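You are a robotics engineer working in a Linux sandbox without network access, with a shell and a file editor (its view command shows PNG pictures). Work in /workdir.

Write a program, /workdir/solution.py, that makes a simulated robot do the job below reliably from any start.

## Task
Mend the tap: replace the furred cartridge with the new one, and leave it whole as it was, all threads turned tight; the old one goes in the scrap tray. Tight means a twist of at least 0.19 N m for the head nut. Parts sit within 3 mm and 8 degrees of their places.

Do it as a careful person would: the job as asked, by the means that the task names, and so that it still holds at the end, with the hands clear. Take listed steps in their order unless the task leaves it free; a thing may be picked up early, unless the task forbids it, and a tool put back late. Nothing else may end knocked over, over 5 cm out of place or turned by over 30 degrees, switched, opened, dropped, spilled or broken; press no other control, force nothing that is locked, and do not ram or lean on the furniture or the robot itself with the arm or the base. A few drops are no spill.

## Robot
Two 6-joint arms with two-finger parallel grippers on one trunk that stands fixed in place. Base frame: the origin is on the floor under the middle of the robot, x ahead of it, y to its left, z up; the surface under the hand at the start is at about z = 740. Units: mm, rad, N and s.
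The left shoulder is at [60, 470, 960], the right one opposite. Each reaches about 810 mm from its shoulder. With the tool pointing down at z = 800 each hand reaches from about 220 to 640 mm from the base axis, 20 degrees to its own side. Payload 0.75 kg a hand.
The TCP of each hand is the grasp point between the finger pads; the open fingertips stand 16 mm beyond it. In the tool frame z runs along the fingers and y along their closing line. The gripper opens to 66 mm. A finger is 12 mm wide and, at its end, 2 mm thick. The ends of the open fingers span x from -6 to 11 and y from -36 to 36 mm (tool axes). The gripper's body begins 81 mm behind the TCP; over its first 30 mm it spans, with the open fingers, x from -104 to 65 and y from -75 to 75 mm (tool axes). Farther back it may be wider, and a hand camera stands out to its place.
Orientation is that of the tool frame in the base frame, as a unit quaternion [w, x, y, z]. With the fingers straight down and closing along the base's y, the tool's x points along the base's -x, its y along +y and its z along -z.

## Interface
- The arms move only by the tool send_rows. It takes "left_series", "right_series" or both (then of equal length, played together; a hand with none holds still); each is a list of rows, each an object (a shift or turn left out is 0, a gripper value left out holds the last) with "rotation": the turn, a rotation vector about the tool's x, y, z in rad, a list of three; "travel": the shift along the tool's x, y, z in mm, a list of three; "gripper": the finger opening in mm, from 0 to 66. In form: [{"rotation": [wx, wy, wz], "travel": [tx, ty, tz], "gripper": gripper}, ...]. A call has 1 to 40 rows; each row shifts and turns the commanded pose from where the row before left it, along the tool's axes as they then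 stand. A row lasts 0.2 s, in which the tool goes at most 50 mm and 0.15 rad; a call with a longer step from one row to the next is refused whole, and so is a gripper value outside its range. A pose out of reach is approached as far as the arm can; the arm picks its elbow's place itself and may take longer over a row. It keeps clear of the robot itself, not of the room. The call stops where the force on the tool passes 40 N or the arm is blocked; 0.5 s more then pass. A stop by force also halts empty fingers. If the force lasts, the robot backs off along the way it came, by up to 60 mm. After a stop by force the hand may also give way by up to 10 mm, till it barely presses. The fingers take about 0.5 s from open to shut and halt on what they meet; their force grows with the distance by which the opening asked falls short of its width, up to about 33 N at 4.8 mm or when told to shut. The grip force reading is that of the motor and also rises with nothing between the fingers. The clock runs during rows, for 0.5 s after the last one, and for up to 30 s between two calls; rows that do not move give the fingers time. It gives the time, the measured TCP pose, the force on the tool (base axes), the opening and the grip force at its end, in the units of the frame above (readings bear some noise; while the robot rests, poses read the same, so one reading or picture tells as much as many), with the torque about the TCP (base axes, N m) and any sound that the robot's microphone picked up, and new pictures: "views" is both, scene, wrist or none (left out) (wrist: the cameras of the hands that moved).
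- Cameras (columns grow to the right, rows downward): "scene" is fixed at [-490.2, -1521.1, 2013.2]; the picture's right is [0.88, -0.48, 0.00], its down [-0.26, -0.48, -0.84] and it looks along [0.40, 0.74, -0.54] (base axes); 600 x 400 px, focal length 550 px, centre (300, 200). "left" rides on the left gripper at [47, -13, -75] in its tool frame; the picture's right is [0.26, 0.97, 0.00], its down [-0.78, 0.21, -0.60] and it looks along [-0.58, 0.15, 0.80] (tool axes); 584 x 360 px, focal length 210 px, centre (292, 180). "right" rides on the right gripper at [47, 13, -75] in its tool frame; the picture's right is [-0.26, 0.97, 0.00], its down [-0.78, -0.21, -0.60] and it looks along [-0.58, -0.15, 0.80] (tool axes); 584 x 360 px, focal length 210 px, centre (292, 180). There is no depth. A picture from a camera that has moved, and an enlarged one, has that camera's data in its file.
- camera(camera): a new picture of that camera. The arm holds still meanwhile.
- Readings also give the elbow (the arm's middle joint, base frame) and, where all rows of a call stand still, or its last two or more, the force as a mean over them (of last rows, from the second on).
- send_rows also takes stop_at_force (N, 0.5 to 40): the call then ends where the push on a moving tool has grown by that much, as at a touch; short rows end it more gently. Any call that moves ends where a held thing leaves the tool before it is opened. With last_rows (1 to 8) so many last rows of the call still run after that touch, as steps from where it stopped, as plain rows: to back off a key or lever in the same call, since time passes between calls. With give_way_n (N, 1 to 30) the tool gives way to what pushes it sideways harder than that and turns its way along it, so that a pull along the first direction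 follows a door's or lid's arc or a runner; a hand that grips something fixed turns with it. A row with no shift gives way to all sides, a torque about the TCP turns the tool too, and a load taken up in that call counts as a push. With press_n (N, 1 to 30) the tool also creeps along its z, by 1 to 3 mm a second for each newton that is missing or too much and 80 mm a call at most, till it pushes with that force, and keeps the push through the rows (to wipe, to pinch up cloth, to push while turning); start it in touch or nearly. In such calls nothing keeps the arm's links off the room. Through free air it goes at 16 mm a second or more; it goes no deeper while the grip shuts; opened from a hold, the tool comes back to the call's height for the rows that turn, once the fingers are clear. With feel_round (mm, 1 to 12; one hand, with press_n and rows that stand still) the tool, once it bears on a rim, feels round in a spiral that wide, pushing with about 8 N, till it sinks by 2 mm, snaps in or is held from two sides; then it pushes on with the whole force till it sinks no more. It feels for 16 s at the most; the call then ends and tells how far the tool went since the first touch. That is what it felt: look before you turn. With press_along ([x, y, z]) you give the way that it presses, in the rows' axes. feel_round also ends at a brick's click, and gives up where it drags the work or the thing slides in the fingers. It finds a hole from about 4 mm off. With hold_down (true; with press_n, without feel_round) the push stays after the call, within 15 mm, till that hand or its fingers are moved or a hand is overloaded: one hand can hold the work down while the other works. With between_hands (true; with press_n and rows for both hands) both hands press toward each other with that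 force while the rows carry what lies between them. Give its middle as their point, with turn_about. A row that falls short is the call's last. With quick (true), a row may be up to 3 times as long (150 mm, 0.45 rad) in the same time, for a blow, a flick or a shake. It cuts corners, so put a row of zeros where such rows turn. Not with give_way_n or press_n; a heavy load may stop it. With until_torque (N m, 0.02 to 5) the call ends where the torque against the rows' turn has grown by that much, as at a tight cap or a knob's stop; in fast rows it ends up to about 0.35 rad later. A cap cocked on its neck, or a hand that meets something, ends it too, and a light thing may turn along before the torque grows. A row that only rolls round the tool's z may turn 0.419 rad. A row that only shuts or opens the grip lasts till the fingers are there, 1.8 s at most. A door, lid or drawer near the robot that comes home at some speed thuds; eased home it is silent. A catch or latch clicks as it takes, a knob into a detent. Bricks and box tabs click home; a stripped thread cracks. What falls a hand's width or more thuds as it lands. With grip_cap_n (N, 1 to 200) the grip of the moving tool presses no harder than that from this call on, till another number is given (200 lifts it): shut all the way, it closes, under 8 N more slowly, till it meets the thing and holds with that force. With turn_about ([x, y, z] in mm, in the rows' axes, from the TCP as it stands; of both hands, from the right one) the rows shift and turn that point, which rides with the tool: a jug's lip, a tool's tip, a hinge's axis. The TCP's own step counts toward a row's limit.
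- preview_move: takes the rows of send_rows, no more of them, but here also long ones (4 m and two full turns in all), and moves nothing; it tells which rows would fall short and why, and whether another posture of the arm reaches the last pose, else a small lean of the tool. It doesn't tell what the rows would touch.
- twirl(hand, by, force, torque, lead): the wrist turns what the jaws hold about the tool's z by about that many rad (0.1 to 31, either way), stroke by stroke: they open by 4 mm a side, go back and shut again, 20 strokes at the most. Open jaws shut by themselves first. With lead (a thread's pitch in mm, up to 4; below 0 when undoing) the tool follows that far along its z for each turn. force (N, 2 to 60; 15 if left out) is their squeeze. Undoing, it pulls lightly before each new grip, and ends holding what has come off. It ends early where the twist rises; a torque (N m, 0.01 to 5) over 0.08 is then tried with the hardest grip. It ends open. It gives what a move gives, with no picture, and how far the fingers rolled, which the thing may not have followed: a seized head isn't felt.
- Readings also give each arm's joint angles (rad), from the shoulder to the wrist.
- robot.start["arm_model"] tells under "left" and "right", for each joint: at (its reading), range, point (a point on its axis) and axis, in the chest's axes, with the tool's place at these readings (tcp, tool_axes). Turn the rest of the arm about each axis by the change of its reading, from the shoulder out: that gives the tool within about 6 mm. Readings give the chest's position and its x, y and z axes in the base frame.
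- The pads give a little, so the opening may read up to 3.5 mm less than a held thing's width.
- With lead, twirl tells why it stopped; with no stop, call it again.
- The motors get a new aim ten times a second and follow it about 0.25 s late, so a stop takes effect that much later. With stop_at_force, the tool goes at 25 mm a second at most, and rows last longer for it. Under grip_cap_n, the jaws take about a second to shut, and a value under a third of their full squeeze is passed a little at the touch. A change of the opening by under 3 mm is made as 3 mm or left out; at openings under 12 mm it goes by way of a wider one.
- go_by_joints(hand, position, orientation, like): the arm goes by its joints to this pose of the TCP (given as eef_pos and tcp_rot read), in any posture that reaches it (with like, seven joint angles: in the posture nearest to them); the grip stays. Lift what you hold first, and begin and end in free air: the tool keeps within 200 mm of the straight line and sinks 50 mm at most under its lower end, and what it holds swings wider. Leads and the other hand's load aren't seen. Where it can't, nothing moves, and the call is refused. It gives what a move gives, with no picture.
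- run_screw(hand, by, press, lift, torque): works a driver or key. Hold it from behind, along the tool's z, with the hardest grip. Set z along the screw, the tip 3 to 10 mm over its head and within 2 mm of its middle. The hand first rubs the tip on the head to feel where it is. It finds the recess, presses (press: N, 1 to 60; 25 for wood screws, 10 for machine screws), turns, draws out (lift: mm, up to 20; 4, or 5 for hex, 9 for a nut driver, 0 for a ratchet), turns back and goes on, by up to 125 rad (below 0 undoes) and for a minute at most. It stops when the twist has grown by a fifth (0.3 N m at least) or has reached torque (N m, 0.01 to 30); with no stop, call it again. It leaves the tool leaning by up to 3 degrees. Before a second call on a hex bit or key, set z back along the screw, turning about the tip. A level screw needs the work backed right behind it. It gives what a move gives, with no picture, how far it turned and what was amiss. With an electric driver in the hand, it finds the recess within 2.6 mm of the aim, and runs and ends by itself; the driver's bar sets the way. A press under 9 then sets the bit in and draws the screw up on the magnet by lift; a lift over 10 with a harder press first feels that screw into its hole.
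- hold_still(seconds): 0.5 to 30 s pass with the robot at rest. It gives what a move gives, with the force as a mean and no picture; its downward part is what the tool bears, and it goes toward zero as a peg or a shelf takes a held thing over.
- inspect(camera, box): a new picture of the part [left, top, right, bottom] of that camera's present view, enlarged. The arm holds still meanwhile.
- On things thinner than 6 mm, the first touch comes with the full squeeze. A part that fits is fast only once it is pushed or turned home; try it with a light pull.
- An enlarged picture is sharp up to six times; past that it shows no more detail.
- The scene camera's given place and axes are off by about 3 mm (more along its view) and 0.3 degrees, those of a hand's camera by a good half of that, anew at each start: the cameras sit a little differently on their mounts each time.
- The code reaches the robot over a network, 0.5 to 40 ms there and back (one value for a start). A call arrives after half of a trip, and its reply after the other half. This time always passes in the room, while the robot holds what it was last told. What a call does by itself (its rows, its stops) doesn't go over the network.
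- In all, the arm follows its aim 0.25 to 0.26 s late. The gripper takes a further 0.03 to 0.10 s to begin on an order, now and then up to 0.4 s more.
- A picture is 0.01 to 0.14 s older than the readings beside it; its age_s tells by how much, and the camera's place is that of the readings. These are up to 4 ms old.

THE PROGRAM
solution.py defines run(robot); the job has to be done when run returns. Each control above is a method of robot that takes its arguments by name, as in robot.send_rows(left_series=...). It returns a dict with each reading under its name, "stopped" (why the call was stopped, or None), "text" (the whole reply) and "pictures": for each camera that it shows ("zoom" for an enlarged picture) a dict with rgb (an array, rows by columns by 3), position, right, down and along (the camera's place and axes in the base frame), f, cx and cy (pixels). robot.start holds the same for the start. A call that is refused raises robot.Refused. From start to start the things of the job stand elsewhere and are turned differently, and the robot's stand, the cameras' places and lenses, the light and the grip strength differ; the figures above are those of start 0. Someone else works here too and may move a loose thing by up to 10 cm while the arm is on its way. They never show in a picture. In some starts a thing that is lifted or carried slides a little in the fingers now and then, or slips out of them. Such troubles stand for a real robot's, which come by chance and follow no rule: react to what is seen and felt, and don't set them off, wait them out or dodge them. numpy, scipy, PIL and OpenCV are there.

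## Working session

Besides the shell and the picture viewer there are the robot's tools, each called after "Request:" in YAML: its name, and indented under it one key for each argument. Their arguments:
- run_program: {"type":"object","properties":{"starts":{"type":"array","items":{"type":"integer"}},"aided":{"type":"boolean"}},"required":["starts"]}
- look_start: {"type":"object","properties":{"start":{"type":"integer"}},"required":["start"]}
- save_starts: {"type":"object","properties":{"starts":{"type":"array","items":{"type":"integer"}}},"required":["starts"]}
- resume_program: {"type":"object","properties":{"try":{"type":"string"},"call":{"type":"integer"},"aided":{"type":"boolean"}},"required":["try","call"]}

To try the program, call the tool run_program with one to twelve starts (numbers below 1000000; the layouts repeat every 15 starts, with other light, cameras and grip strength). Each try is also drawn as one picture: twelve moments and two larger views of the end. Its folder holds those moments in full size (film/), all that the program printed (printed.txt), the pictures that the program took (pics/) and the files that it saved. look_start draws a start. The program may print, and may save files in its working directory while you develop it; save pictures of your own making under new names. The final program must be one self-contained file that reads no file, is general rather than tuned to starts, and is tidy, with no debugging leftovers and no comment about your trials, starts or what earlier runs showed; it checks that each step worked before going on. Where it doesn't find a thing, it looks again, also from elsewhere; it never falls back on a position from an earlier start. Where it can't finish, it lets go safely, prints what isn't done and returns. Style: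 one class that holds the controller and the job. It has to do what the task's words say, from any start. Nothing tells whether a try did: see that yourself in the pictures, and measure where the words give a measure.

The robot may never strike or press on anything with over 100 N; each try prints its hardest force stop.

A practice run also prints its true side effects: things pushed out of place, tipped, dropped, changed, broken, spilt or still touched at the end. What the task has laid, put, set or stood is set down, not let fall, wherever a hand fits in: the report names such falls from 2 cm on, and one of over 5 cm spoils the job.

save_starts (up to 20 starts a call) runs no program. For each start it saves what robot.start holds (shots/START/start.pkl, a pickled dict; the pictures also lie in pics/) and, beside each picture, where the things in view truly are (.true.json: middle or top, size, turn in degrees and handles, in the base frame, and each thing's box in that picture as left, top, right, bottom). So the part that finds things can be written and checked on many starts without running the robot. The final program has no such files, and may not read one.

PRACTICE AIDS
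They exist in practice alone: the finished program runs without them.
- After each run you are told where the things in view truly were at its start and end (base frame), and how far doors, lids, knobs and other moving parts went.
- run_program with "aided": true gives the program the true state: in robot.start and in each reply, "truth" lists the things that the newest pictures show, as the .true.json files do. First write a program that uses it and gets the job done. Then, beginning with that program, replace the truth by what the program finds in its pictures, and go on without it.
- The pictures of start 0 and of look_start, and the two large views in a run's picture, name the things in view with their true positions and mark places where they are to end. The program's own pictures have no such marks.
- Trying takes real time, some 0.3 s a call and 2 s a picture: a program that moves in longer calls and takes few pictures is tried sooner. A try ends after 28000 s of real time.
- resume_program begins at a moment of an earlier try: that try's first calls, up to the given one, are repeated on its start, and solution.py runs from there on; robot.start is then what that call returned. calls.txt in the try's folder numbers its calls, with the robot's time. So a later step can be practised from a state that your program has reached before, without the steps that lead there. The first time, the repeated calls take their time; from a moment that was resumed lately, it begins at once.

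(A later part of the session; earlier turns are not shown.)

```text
truly, at the end (base frame, mm): new cartridge middle [496.0, -225.0, 789.0], turned -90.0 degrees; thrust ring middle [496.0, -225.0, 795.0], turned -151.0 degrees; return spring middle [377.0, -305.0, 786.0], turned -40.0 degrees; head nut middle [377.0, -305.0, 761.0], turned -40.0 degrees; push cap middle [375.0, -228.0, 758.0], turned -54.0 degrees; furred cartridge middle [446.0, -90.0, 871.0], turned -90.0 degrees; scrap top [410.0, 117.0, 744.0], turned -112.0 degrees; leaflet middle [690.0, -123.0, 873.0], turned -101.0 degrees; scrap tray middle [410.0, 117.0, 755.0], turned -112.0 degrees; blue tube middle [320.0, -510.0, 743.0]; blue connector middle [448.0, -474.0, 748.0], turned -90.0 degrees; blue connector middle [448.0, -546.0, 748.0], turned -90.0 degrees
.03] rot=[ 0.03 -0.02  0.  ]
   locate head nut c=[  0.   0. 139.] tilt=0 yaw=-37.0 believed [  0.    0.  117.5]
#155 t=232 close nut foot=[ 3.35 -0.   25.65] lean=0.01 r p=[  2.1   2.4 143.2] Fz=1.9 Tz=-0.07 gap=42.8 q=[ 0.76  0.76  0.99  0.03  1.4  -0.05]
   HOLD nut off [ 1.5 -1.1  1. ] tilt 0 gap 42.8 
   lower#172 10(0.3,1.0|1) 7(-0.4,1.0|2) 4(-0.2,1.2|2) 1(-0.1,1.4|2) -1(-0.2,1.4|5) -1(0.1,1.5|15) -> -0.9
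#172 t=252 let go nut r p=[ -67.5 -211.4   24.8] Fz=15.3 Tz=0.03 gap=42.5 q=[ 0.47  0.45  2.06  0.03  0.64 -0.3 ]
   after head nut c=[ -69. -215.   21.] tilt=0 yaw=-40.0 believed [ -69.93 -213.53   -0.9 ]
   sight#181 r at [  4.   0. 176.] good=169 shift=[ 0.02 -0.17 -0.07] rot=[-0.03 -0.   -0.03]
   locate thrust ring c=[ -1.  -1. 136.] tilt=0 yaw=-90.0 believed [  0.    0.  131.5]
   lower#192 8(-0.1,0.1|2) 7(-0.1,0.3|3) 5(0.1,0.3|3) 4(-0.1,0.0|9) -> 3.6
#211 t=288 close ring foot=[ 3.79 -0.   25.22] lean=0.00 r p=[  2.4   2.9 156.7] Fz=-2.6 Tz=-0.01 gap=29.6 q=[ 0.76  0.76  0.96  0.03  1.45 -0.05]
   HOLD ring off [ 0.7 -0.   3.8] tilt 0 gap 29.2 SLID
   sight#219 r at [  51. -135.  131.] good=128 shift=[ 0.11 -0.2   0.35] rot=[ 0.11 -0.1  -0.13]
   lower#249 52(-0.7,-0.5|3) 47(-1.2,-0.5|3) 44(-0.1,0.1|2) 41(-0.3,0.0|4) 37(-0.7,0.0|4) 34(-0.3,0.3|3) 30(0.3,0.6|3) 27(-0.3,0.2|3) 23(-0.5,0.5|2) 19(-1.0,0.5|3) 17(-0.2,0.6|3) 13(-0.9,0.4|3) 10(-0.2,0.7|3) 5(-0.6,0.6|3) 1(-1.0,0.4|3) -1(-0.3,1.0|3) -3(-0.2,0.7|5) -3(0.3,0.9|10) -> -2.7
ring short -2.725451217254559
#249 t=321 let go ring r p=[  54.  -134.1   72. ] Fz=10.2 Tz=-0.02 gap=29.2 q=[0.5  0.71 1.34 0.03 1.11 0.44]
   after thrust ring c=[  50. -135.   55.] tilt=0 yaw=-151.0 believed [  50.36 -134.11   48.19]
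   sight#258 l at [ -4.  -2. 206.] good=55 shift=[-0.16 -0.01  0.06] rot=[ 0.01 -0.03 -0.03]
   locate furred cartridge c=[  0.   1. 131.] tilt=0 yaw=-90.0 believed [ 0.  0. 86.]
#276 t=353 close old cartridge foot=[43.85  0.   64.07] lean=0.63 l p=[ -1.8   1.8 163.6] Fz=0.1 Tz=-0.04 gap=8.2 q=[ 1.    0.84  0.9  -0.06  0.74 -0.04]
#282 t=358 let go old cartridge l p=[ -3.    2.7 168.3] Fz=-0.3 Tz=0.04 gap=7.8 q=[ 1.    0.84  0.88 -0.05  0.77 -0.04]
   after furred cartridge c=[  0.   0. 131.] tilt=0 yaw=-90.0 believed [-2.56  1.35 90.42]
Traceback (most recent call last):
  File "solution.py", line 33, in run
    try: s.run(); print('DONE')
         ~~~~~^^
  File "/workdir/tap.py", line 823, in run
    assert self.take(left, self.old)
           ~~~~~~~~~^^^^^^^^^^^^^^^^
AssertionError

start 11: the program ran to its end; ended at 328 s after 249 calls; force stops 0; side effects: none; picture: runs/022_start11/film.png
truly, at the start (base frame, mm): new cartridge middle [446.0, -175.0, 789.0], turned -90.0 degrees; head nut middle [396.0, -40.0, 871.0], turned -90.0 degrees; push cap middle [396.0, -40.0, 904.0], turned -90.0 degrees; scrap top [349.0, 154.0, 744.0], turned -100.0 degrees; scrap tray middle [349.0, 154.0, 755.0], turned -100.0 degrees; leaflet middle [621.0, -119.0, 873.0], turned -99.0 degrees; blue connector middle [398.0, -424.0, 748.0], turned -90.0 degrees
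truly, at the end (base frame, mm): new cartridge middle [446.0, -175.0, 789.0], turned -90.0 degrees; thrust ring middle [447.0, -175.0, 795.0], turned -77.0 degrees; return spring middle [321.0, -259.0, 786.0], turned -53.0 degrees; head nut middle [322.0, -258.0, 761.0], turned -52.0 degrees; push cap middle [323.0, -175.0, 758.0], turned -67.0 degrees; furred cartridge middle [396.0, -40.0, 871.0], turned -93.0 degrees; scrap top [349.0, 154.0, 744.0], turned -100.0 degrees; scrap tray middle [349.0, 154.0, 755.0], turned -100.0 degrees; leaflet middle [621.0, -119.0, 873.0], turned -99.0 degrees; blue tube middle [270.0, -460.0, 743.0]; blue connector middle [398.0, -424.0, 748.0], turned -90.0 degrees; blue connector middle [398.0, -496.0, 748.0], turned -90.0 degrees; pink connector middle [398.0, -554.0, 748.0], turned -90.0 degrees
0.1,-0.9|3) 4(0.1,-0.8|3) 3(0.1,-0.8|2) 2(-0.0,-0.9|1) 2(0.7,-0.1|3) -1(0.7,-0.2|7) -1(0.8,-0.1|8) -> -0.6
#193 t=269 close ring foot=[ 3.94 -0.   19.95] lean=0.00 r p=[  2.2   3.2 151.5] Fz=-0.3 Tz=0.0 gap=28.5 q=[ 0.89  0.76  0.96  0.06  1.42 -0.02]
   HOLD ring off [-0.5 -0.9  1.9] tilt 0 gap 28.5 
   sight#202 r at [  50. -133.  126.] good=93 shift=[-0.08 -0.33  0.24] rot=[ 0.03 -0.02 -0.02]
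   lower#224 51(-0.4,-0.5|4) 48(-0.4,-0.5|3) 45(-0.6,-0.7|3) 41(-0.3,-0.4|3) 38(-0.1,-0.4|3) 33(-0.1,-0.3|2) 31(0.4,0.3|2) 28(0.1,0.0|3) 24(-0.0,0.1|3) 21(-0.2,-0.2|3) 16(-0.4,-0.3|2) 13(-0.0,-0.0|3) 10(-0.7,-0.3|3) 6(-0.1,0.0|4) 3(-0.2,-0.1|3) -1(0.0,0.4|2) -1(0.1,0.2|7) -1(0.7,0.6|13) -> -1.5
ring short -1.484774699513764
#224 t=296 let go ring r p=[  52.3 -130.9   68. ] Fz=13.3 Tz=-0.01 gap=28.5 q=[ 0.63  0.65  1.46  0.06  1.02 -0.52]
   after thrust ring c=[  51. -135.   55.] tilt=0 yaw=-77.0 believed [  51.35 -133.75   48.18]
   sight#233 l at [ -3.  -3. 209.] good=75 shift=[-0.1   0.11 -0.34] rot=[0.02 0.04 0.  ]
   locate furred cartridge c=[  0.   0. 131.] tilt=0 yaw=-91.0 believed [ 0.  0. 86.]
#242 t=320 close old cartridge foot=[24.18 -0.   75.71] lean=0.30 l p=[  0.8  -0.8 165.5] Fz=0.0 Tz=0.0 gap=8.0 q=[ 0.97  0.78  0.9   0.06  1.16 -0.02]
   STOP 247 send_rows stopped in row 6 (left hand): the held thing left the tool; the commanded pose is now the measured one
Traceback (most recent call last):
  File "solution.py", line 33, in run
    try: s.run(); print('DONE')
         ~~~~~^^
  File "/workdir/tap.py", line 824, in run
    self.bring(left, np.r_[self.tray, 4], 50.)
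    ~~~~~~~~~~^^^^^^^^^^^^^^^^^^^^^^^^^^^^^^^^
  File "/workdir/tap.py", line 705, in bring
    self.travel(arm, self.holding(arm, point + UP * hover, heading), 15.)
    ~~~~~~~~~~~^^^^^^^^^^^^^^^^^^^^^^^^^^^^^^^^^^^^^^^^^^^^^^^^^^^^^^^^^^
  File "/workdir/tap.py", line 510, in travel
    self.move(arm, self.raised(arm, pose), 20.)
    ~~~~~~~~~^^^^^^^^^^^^^^^^^^^^^^^^^^^^^^^^^^
  File "/workdir/tap.py", line 414, in move
    self.follow(arm, path, **options)
    ~~~~~~~~~~~^^^^^^^^^^^^^^^^^^^^^^
  File "/workdir/dbg.py", line 44, in follow
    super().follow(arm,*a,**k)
    ~~~~~~~~~~~~~~^^^^^^^^^^^^
  File "/workdir/tap.py", line 397, in follow
    stopped = self.send(arm, path + arm.sag + FRICTION * leads, **options)
  File "/workdir/tap.py", line 385, in send
    raise Dropped("the %s slipped out of the fingers" % part.name)
tap.Dropped: the old cartridge slipped out of the fingers

start 12: the program ran to its end; ended at 331 s after 257 calls; force stops 0; side effects: none; picture: runs/022_start12/film.png
truly, at the start (base frame, mm): new cartridge middle [496.0, -225.0, 789.0], turned -90.0 degrees; head nut middle [446.0, -90.0, 871.0], turned -90.0 degrees; push cap middle [446.0, -90.0, 904.0], turned -90.0 degrees; scrap top [498.0, 114.0, 744.0], turned -70.0 degrees; scrap tray middle [498.0, 114.0, 755.0], turned -70.0 degrees
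truly, at the end (base frame, mm): new cartridge middle [496.0, -225.0, 789.0], turned -90.0 degrees; thrust ring middle [495.0, -224.0, 795.0], turned -134.0 degrees; return spring middle [376.0, -304.0, 786.0], turned -56.0 degrees; head nut middle [376.0, -304.0, 761.0], turned -56.0 degrees; push cap middle [377.0, -224.0, 758.0], turned -54.0 degrees; furred cartridge middle [446.0, -89.0, 871.0], turned -90.0 degrees; leaflet middle [702.0, -87.0, 873.0], turned -88.0 degrees; scrap tray middle [498.0, 114.0, 755.0], turned -70.0 degrees; blue tube middle [320.0, -510.0, 743.0]; blue connector middle [448.0, -474.0, 748.0], turned -90.0 degrees; blue connector middle [448.0, -546.0, 748.0], turned -90.0 degrees; pink connector middle [448.0, -604.0, 748.0], turned -90.0 degrees
 locate head nut c=[  0.   0. 139.] tilt=0 yaw=-54.0 believed [  0.    0.  117.5]
#137 t=215 close nut foot=[ 3.36 -0.   24.55] lean=0.01 r p=[  2.2   2.4 142.1] Fz=-0.1 Tz=-0.02 gap=42.7 q=[0.78 0.73 1.04 0.02 1.33 0.03]
   HOLD nut off [-0.  -0.4  0.8] tilt 0 gap 42.7 
   lower#151 10(-0.2,0.2|2) 8(0.4,0.7|2) 6(-0.2,0.8|1) 2(0.0,1.1|2) -0(0.0,1.3|8) -> -0.3
#151 t=232 let go nut r p=[ -67.6 -211.6   24.2] Fz=8.5 Tz=-0.13 gap=42.7 q=[ 0.48  0.43  2.09  0.03  0.58 -0.22]
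   after head nut c=[ -70. -214.   21.] tilt=0 yaw=-56.0 believed [ -70.32 -213.74   -0.23]
   sight#160 r at [  3.   2. 177.] good=123 shift=[-0.03 -0.05 -0.14] rot=[-0.01  0.    0.01]
   locate thrust ring c=[ -1.  -1. 137.] tilt=0 yaw=-89.0 believed [  0.    0.  131.5]
   lower#185 11(0.1,0.8|2) 10(-0.3,0.6|2) 8(-0.5,0.4|2) 7(-0.4,0.5|3) 4(-0.6,0.3|3) 3(-0.2,0.4|4) 1(-0.6,0.1|5) 1(-0.4,0.4|8) 0(-0.0,0.5|11) -> 0.4
#192 t=268 close ring foot=[ 4.65  0.   18.92] lean=0.00 r p=[  3.4   3.1 150.4] Fz=-0.4 Tz=-0.02 gap=29.5 q=[0.78 0.73 1.02 0.02 1.36 0.03]
   HOLD ring off [-1.4  0.5  0.6] tilt 0 gap 29.5 
   sight#201 r at [  52. -136.  124.] good=111 shift=[ 0.29  0.2  -0.13] rot=[-0.05 -0.09  0.06]
   lower#228 53(0.1,0.1|3) 49(0.2,0.2|4) 45(0.5,0.2|3) 43(-0.3,-0.1|4) 39(-0.5,-0.0|3) 35(-0.5,-0.1|2) 32(-0.8,-0.2|3) 29(-0.8,-0.2|3) 23(-1.0,-0.3|4) 21(-0.4,-0.1|1) 18(-0.4,0.2|2) 15(-0.1,0.3|2) 11(-0.1,0.2|3) 7(-0.4,0.0|4) 2(-0.8,-0.1|2) 1(0.0,0.3|4) -0(0.5,0.5|7) -0(0.7,0.5|12) -> -0.4
ring short -0.38027302736949764
#228 t=298 let go ring r p=[  55.3 -134.4   68.1] Fz=12.3 Tz=-0.02 gap=29.5 q=[0.51 0.68 1.4  0.02 1.02 0.53]
   after thrust ring c=[  49. -134.   55.] tilt=0 yaw=-134.0 believed [  50.01 -134.43   49.71]
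   sight#237 l at [ -3.  -2. 208.] good=55 shift=[ 0.12 -0.35 -0.03] rot=[ 0.09 -0.04 -0.04]
   locate furred cartridge c=[  0.   0. 131.] tilt=0 yaw=-89.0 believed [ 0.  0. 86.]
#245 t=322 close old cartridge foot=[47.07 -0.   64.15] lean=0.65 l p=[ -0.8   0.8 165.6] Fz=-0.5 Tz=-0.02 gap=7.9 q=[0.95 0.81 0.96 0.07 0.69 0.  ]
#251 t=326 let go old cartridge l p=[ -3.1   2.3 167. ] Fz=-0.7 Tz=-0.05 gap=7.9 q=[0.95 0.81 0.95 0.06 0.72 0.  ]
   after furred cartridge c=[  0.   1. 131.] tilt=0 yaw=-90.0 believed [-2.7  2.9 87.6]
Traceback (most recent call last):
  File "solution.py", line 33, in run
    try: s.run(); print('DONE')
         ~~~~~^^
  File "/workdir/tap.py", line 823, in run
    assert self.take(left, self.old)
           ~~~~~~~~~^^^^^^^^^^^^^^^^
AssertionError
```

```bash
cd /workdir && ls && cat head.py
```

```text
__pycache__
body.py
build.sh
core.py
dbg.py
head.py
lag.py
mont.py
old
pics
runs
ser.py
shots
sol_v1.py
solution.py
start0
tap.py
from types import SimpleNamespace

import cv2
import numpy as np
from scipy.spatial.transform import Rotation

UP = np.array([0., 0., 1.])
JOINTS = [0, 1, 3, 4, 5, 6]
TABLE_Z = 740.
FRICTION = np.array([6., 13., 11., 4., 4., 5.5]) * 1e-3
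ROLL = np.eye(6)[5]
PAD = np.array([3., 0., 6.])
CARRY_Z = 218.
AXIS = np.zeros(2)
HOLDER = np.array([50., -135.])
LEAD = 2.5 / (2 * np.pi)


class Trouble(Exception):
    """A step has not worked."""


class Dropped(Trouble):
    """The held part has left the fingers."""


# ---------------------------------------------------------------- geometry

def rotm(v):
    angle = np.linalg.norm(v)
    if angle < 1e-12:
        return np.eye(3)
    x, y, z = np.asarray(v) / angle
    k = np.array([[0, -z, y], [z, 0, -x], [-y, x, 0]])
    return np.eye(3) + np.sin(angle) * k + (1 - np.cos(angle)) * k @ k


def rotv(rot):
    return Rotation.from_matrix(rot).as_rotvec()


def frame(position, rot):
    pose = np.eye(4)
    u, _, vt = np.linalg.svd(rot)
    pose[:3, :3], pose[:3, 3] = u @ vt, position
    return pose


def inverse(pose):
    out = np.eye(4)
    out[:3, :3] = pose[:3, :3].T
    out[:3, 3] = -out[:3, :3] @ pose[:3, 3]
    return out


def apply(pose, points):
    return np.asarray(points, float) @ pose[:3, :3].T + pose[:3, 3]


def nudged(pose, step):
    """The pose shifted by step[:3] and turned about its own origin by step[3:]."""
    out = pose.copy()
    out[:3, 3] += step[:3]
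    if len(step) > 3:
        out[:3, :3] = rotm(step[3:]) @ pose[:3, :3]
    return out


def between(start, end):
    return np.r_[end[:3, 3] - start[:3, 3], rotv(end[:3, :3] @ start[:3, :3].T)]


def tool_frame(position, heading, lean=0., local=(0., 0., 0.)):
    """The tool with its point local at position: fingers down, leaning along heading, closing line level."""
    rot = rotm(UP * heading) @ rotm([0, -lean, 0]) @ np.diag([-1., 1., -1.])
    return frame(np.asarray(position, float) - rot @ local, rot)


def attitude(pose):
    """Heading and lean of a tool pose."""
    return np.arctan2(-pose[0, 1], pose[1, 1]), np.arctan2(-pose[2, 0], -pose[2, 2])


def hand_points(opening):
    """Points on the outside of the fingers and the gripper's body, in tool axes."""
    points = [(x, y, z) for x in (-104, -60, -20, 20, 65) for y in (-75, -25, 25, 75) for z in (-81, -111)]
    for s in np.linspace(0, 1, 7):
        for x in (-6 - 18 * s, 11 + 18 * s):
            for y in (opening / 2, opening / 2 + 3 + 39 * s):
                points += [(x, y, 18 - 99 * s), (x, -y, 18 - 99 * s)]
    return np.array(points, float)


def forward(arm, q):
    """Tool pose in the base frame and its Jacobian."""
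    rot, shift = np.eye(3), np.zeros(3)
    axes, points = np.zeros((6, 3)), np.zeros((6, 3))
    for i in range(6):
        axes[i], points[i] = rot @ arm.axes[i], rot @ arm.points[i] + shift
        rot = rot @ rotm(arm.axes[i] * (q[i] - arm.at[i]))
        shift = points[i] - rot @ arm.points[i]
    pose = np.eye(4)
    pose[:3, :3], pose[:3, 3] = rot, shift
    pose = pose @ arm.tool
    return pose, np.vstack([np.cross(axes, pose[:3, 3] - points).T, axes.T])


def true_tool(arm, q, x=None):
    """Tool pose in the tap's frame for the joint readings q, under the calibration x."""
    x = arm.x if x is None else x
    q = q + x[0:6] + x[6:12]
    a, b, c = np.cumsum(q[[1, 2, 4]])
    q[[1, 2, 4]] += x[12:15] * [.5 * np.sin(a) + .5 * np.sin(b + .2), np.sin(b + .2), np.sin(c + .2)]
    pose, jacobian = forward(arm, q)
    rot = rotm(x[18:21])
    pose[:3, :3], pose[:3, 3] = rot @ pose[:3, :3], rot @ (pose[:3, 3] - arm.points[1]) + x[15:18]
    return pose, np.vstack([rot @ jacobian[:3], rot @ jacobian[3:]])


def true_camera(arm, q, x=None):
    x = arm.x if x is None else x
    return true_tool(arm, q, x)[0] @ nudged(arm.mount, x[21:27])


def solve(arm, goal, q):
    """Joint readings at which the tool truly has the goal pose, and what is left of the error."""
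    weight = np.array([1, 1, 1, 200, 200, 200.])
    for _ in range(60):
        pose, jacobian = true_tool(arm, q)
        error, jacobian = between(pose, goal) * weight, jacobian * weight[:, None]
        if np.linalg.norm(error) < .02:
            break
        step = np.linalg.solve(jacobian.T @ jacobian + 4 * np.eye(6), jacobian.T @ error)
        q = np.clip(q + step / max(1, np.abs(step).max() / .3), *arm.limits)
    return q, np.linalg.norm(error)


# ------------------------------------------------------------------ vision

def camera_frame(picture):
    return frame(picture["position"], np.array([picture["right"], picture["down"], picture["along"]]).T)


def project(picture, camera, points):
    local = (np.asarray(points, float) - camera[:3, 3]) @ camera[:3, :3]
    return local[..., :2] / np.maximum(local[..., 2:], 1.) * picture["f"] + [picture["cx"] - .5, picture["cy"] - .5]


def back_project(picture, camera, pixels, height):
    flat = (np.asarray(pixels, float) - [picture["cx"] - .5, picture["cy"] - .5]) / picture["f"]
    ray = flat @ camera[:3, :2].T + camera[:3, 2]
    return camera[:3, 3] + ray * (height - camera[2, 3]) / ray[..., 2:]


def sample(picture, pixels):
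    """Colours at the pixels (an array of rows by columns by 2), and which of them lie in the picture."""
    if "smooth" not in picture:
        picture["smooth"] = cv2.GaussianBlur(picture["rgb"].astype(np.float32), (0, 0), .8)
    image = picture["smooth"]
    u, v = np.moveaxis(np.clip(pixels, -9, 9999).astype(np.float32), -1, 0)
    inside = (u > 0) & (v > 0) & (u < image.shape[1] - 1) & (v < image.shape[0] - 1)
    return cv2.remap(image, u, v, cv2.INTER_LINEAR, borderMode=cv2.BORDER_REPLICATE), inside


def ramp(x, low, high):
    return np.clip((x - low) / (high - low), 0, 1)


def warmth(c):
    return np.log((c[..., 0] + 6) / (c[..., 2] + 6))


def light(c):
    return c.mean(-1) + 2


def wood(c):
    return ramp(warmth(c), .2, .45)


def blue(c):
    return ramp(warmth(c), -.1, -.3)


def grey(c):
    return ramp(np.abs(warmth(c)), .4, .22)


def brass(c):
    return ramp(warmth(c), .25, .45) * ramp(c[..., 1] / (c[..., 0] + 1), .7, .78)


EDGES = {
    "plate": lambda i, o: blue(i) * wood(o) * ramp(warmth(o) - warmth(i), .3, 1.6),
    "holder": lambda i, o: grey(i) * wood(o) * ramp(warmth(o) - warmth(i), .2, 1.),
    "screw": lambda i, o: blue(o) * ramp(light(i) / light(o), 1.1, 2.5) * ramp(warmth(i), -.45, -.25),
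    "hole": lambda i, o: grey(o) * ramp(light(o) / light(i), 1.1, 3.),
    "dot": lambda i, o: ramp(warmth(i), -.3, -.6) * ramp(warmth(o) - warmth(i), .2, 1.3),
    "flange": lambda i, o: brass(i) * ramp(light(i) / light(o), 1.1, 2.5),
}


def circle(centre, radius, count=24):
    """Points of a level circle and their outward directions."""
    angle = (np.arange(count) + .5) * 2 * np.pi / count
    out = np.c_[np.cos(angle), np.sin(angle), 0 * angle]
    return np.asarray(centre, float) + radius * out, out


def block(centre, half, height, eye, bevel=0.):
    """Outline, as seen from eye, of a block that lies on the table."""
    points, outs = [], []
    for axis, sign in ((0, 1), (0, -1), (1, 1), (1, -1)):
        out = np.eye(3)[axis] * sign
        along = np.cross(UP, out)
        edge = np.r_[centre, 0.] + out * (half[axis] - bevel)
        edge[2] = bevel if (eye - edge) @ out > bevel else height - bevel
        rim = np.cross(along, eye - edge)
        edge += bevel * rim * np.sign(rim @ out) / np.linalg.norm(rim)
        steps = np.arange(4 - half[1 - axis], half[1 - axis] - 3, 5.)
        points.append(edge + steps[:, None] * along)
        outs.append(np.tile(out, (len(steps), 1)))
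    return np.vstack(points), np.vstack(outs)


def find_edges(picture, camera, kind, points, outs, reach):
    """Looks up to reach mm across an outline for its edge: points, image places, normals and errors."""
    depth = (points - camera[:3, 3]) @ camera[:3, 2]
    points, outs = points[depth > 30], outs[depth > 30]
    if not len(points):
        return None
    scale = picture["f"] / depth[depth > 30].mean()
    span, w = min(int(reach * scale) + 1, 120), 3 if scale > 1.5 else 2
    pixels = project(picture, camera, points)
    along = project(picture, camera, points + .1 * np.cross(UP, outs)) - pixels
    normal = along[:, ::-1] * [1, -1] / (np.linalg.norm(along, axis=1)[:, None] + 1e-12)
    normal *= np.sign(((project(picture, camera, points + .1 * outs) - pixels) * normal).sum(1))[:, None]
    colours, inside = sample(picture, pixels[:, None] + normal[:, None] * np.arange(-span - w - 1, span + w + 2)[:, None])
    n, rows = 2 * span + 1, np.arange(len(points))
    inner = (colours[:, :n] + colours[:, 1:n + 1]) / 2
    outer = (colours[:, -n - 1:-1] + colours[:, -n:]) / 2
    contrast = (inner - outer) / (np.linalg.norm(inner - outer, axis=-1, keepdims=True) + 1e-6)
    slope = ((colours[:, w:w + n] - colours[:, w + 2:w + 2 + n]) * contrast).sum(-1)
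    score = EDGES[kind](inner, outer) * inside[:, :n] * inside[:, -n:]
    best = (np.sqrt(score) * np.maximum(slope, 0)).argmax(1)
    near = colours[rows[:, None], best[:, None] + np.arange(2 * w + 3)]
    slope = np.maximum((-np.diff(near, axis=1) * contrast[rows, best][:, None]).sum(-1), 0)
    slope = np.maximum(slope - .3 * slope.max(1, keepdims=True), 0)
    offset = best - span + slope @ (np.arange(2 * w + 2) - w - .5) / (slope.sum(1) + 1e-9)
    ok = score[rows, best] > .12
    places = (pixels + normal * offset[:, None] - [picture["cx"] - .5, picture["cy"] - .5]) / picture["f"]
    error = np.hypot(.15 * scale, .25) / picture["f"]
    return points[ok], places[ok], normal[ok], np.full(ok.sum(), error)


def fit_camera(pictures, outlines, prior, spread, start=None, reach=12.):
    """The camera pose that lays the outlines on the pictures' edges, under a Gaussian prior."""
    camera = prior if start is None else start
    belief = np.linalg.inv(spread)
    information, good = np.zeros((6, 6)), 0
    for step in [r for r in (12., 8., 5., 3.) if r <= reach] + [2., 1.5, 1.]:
        found = [find_edges(picture, camera, *outline, step) for outline in outlines(camera[:3, 3]) for picture in pictures]
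        found = [edges for edges in found if edges is not None and len(edges[0])]
        if not found:
            return prior, spread, 0
        points, places, normals, errors = map(np.concatenate, zip(*found))
        loose = 2 * max(1., step / 1.5)
        for _ in range(4):
            lever = points - camera[:3, 3]
            local = lever @ camera[:3, :3]
            flat = local[:, :2] / local[:, 2:]
            miss = ((flat - places) * normals).sum(1) / errors
            pull = np.c_[normals, -(flat * normals).sum(1)] @ camera[:3, :3].T / (local[:, 2] * errors)[:, None]
            jacobian = np.c_[-pull, np.cross(pull, lever)]
            weight = (loose * (1 + (miss / loose) ** 2)) ** -2
            information = jacobian.T @ (jacobian * weight[:, None])
            gradient = jacobian.T @ (weight * miss) + belief @ between(prior, camera)
            camera = nudged(camera, -np.linalg.solve(information + belief, gradient))
        good = int((np.abs(miss) < 2).sum())
    return camera, np.linalg.inv(information + belief), good


def top_view(picture, camera, low, high, height, cell):
    """The picture as seen from straight above on a level plane; rows run along x, columns along y."""
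    x, y = np.meshgrid(np.arange(low[0], high[0], cell), np.arange(low[1], high[1], cell), indexing="ij")
    return sample(picture, project(picture, camera, np.dstack([x, y, np.full(x.shape, height)])))


def correlate(image, kernel):
    return cv2.filter2D(image.astype(np.float32), -1, kernel.astype(np.float32), borderType=cv2.BORDER_CONSTANT)


def plate_scores(picture, camera, low, high, cell=2.5):
    """For each place on the table, how well a blue plate on bare wood fits there."""
    colours, inside = top_view(picture, camera, low, high, 8., cell)
    x, y = np.abs(np.mgrid[-70:70.1:cell, -80:80.1:cell])
    plate = (x < 50) & (y < 60)
    score = correlate(blue(colours) * inside, plate * 2. - 1) + correlate(wood(colours) * inside, .3 - plate * .8)
    return score / plate.sum()
```

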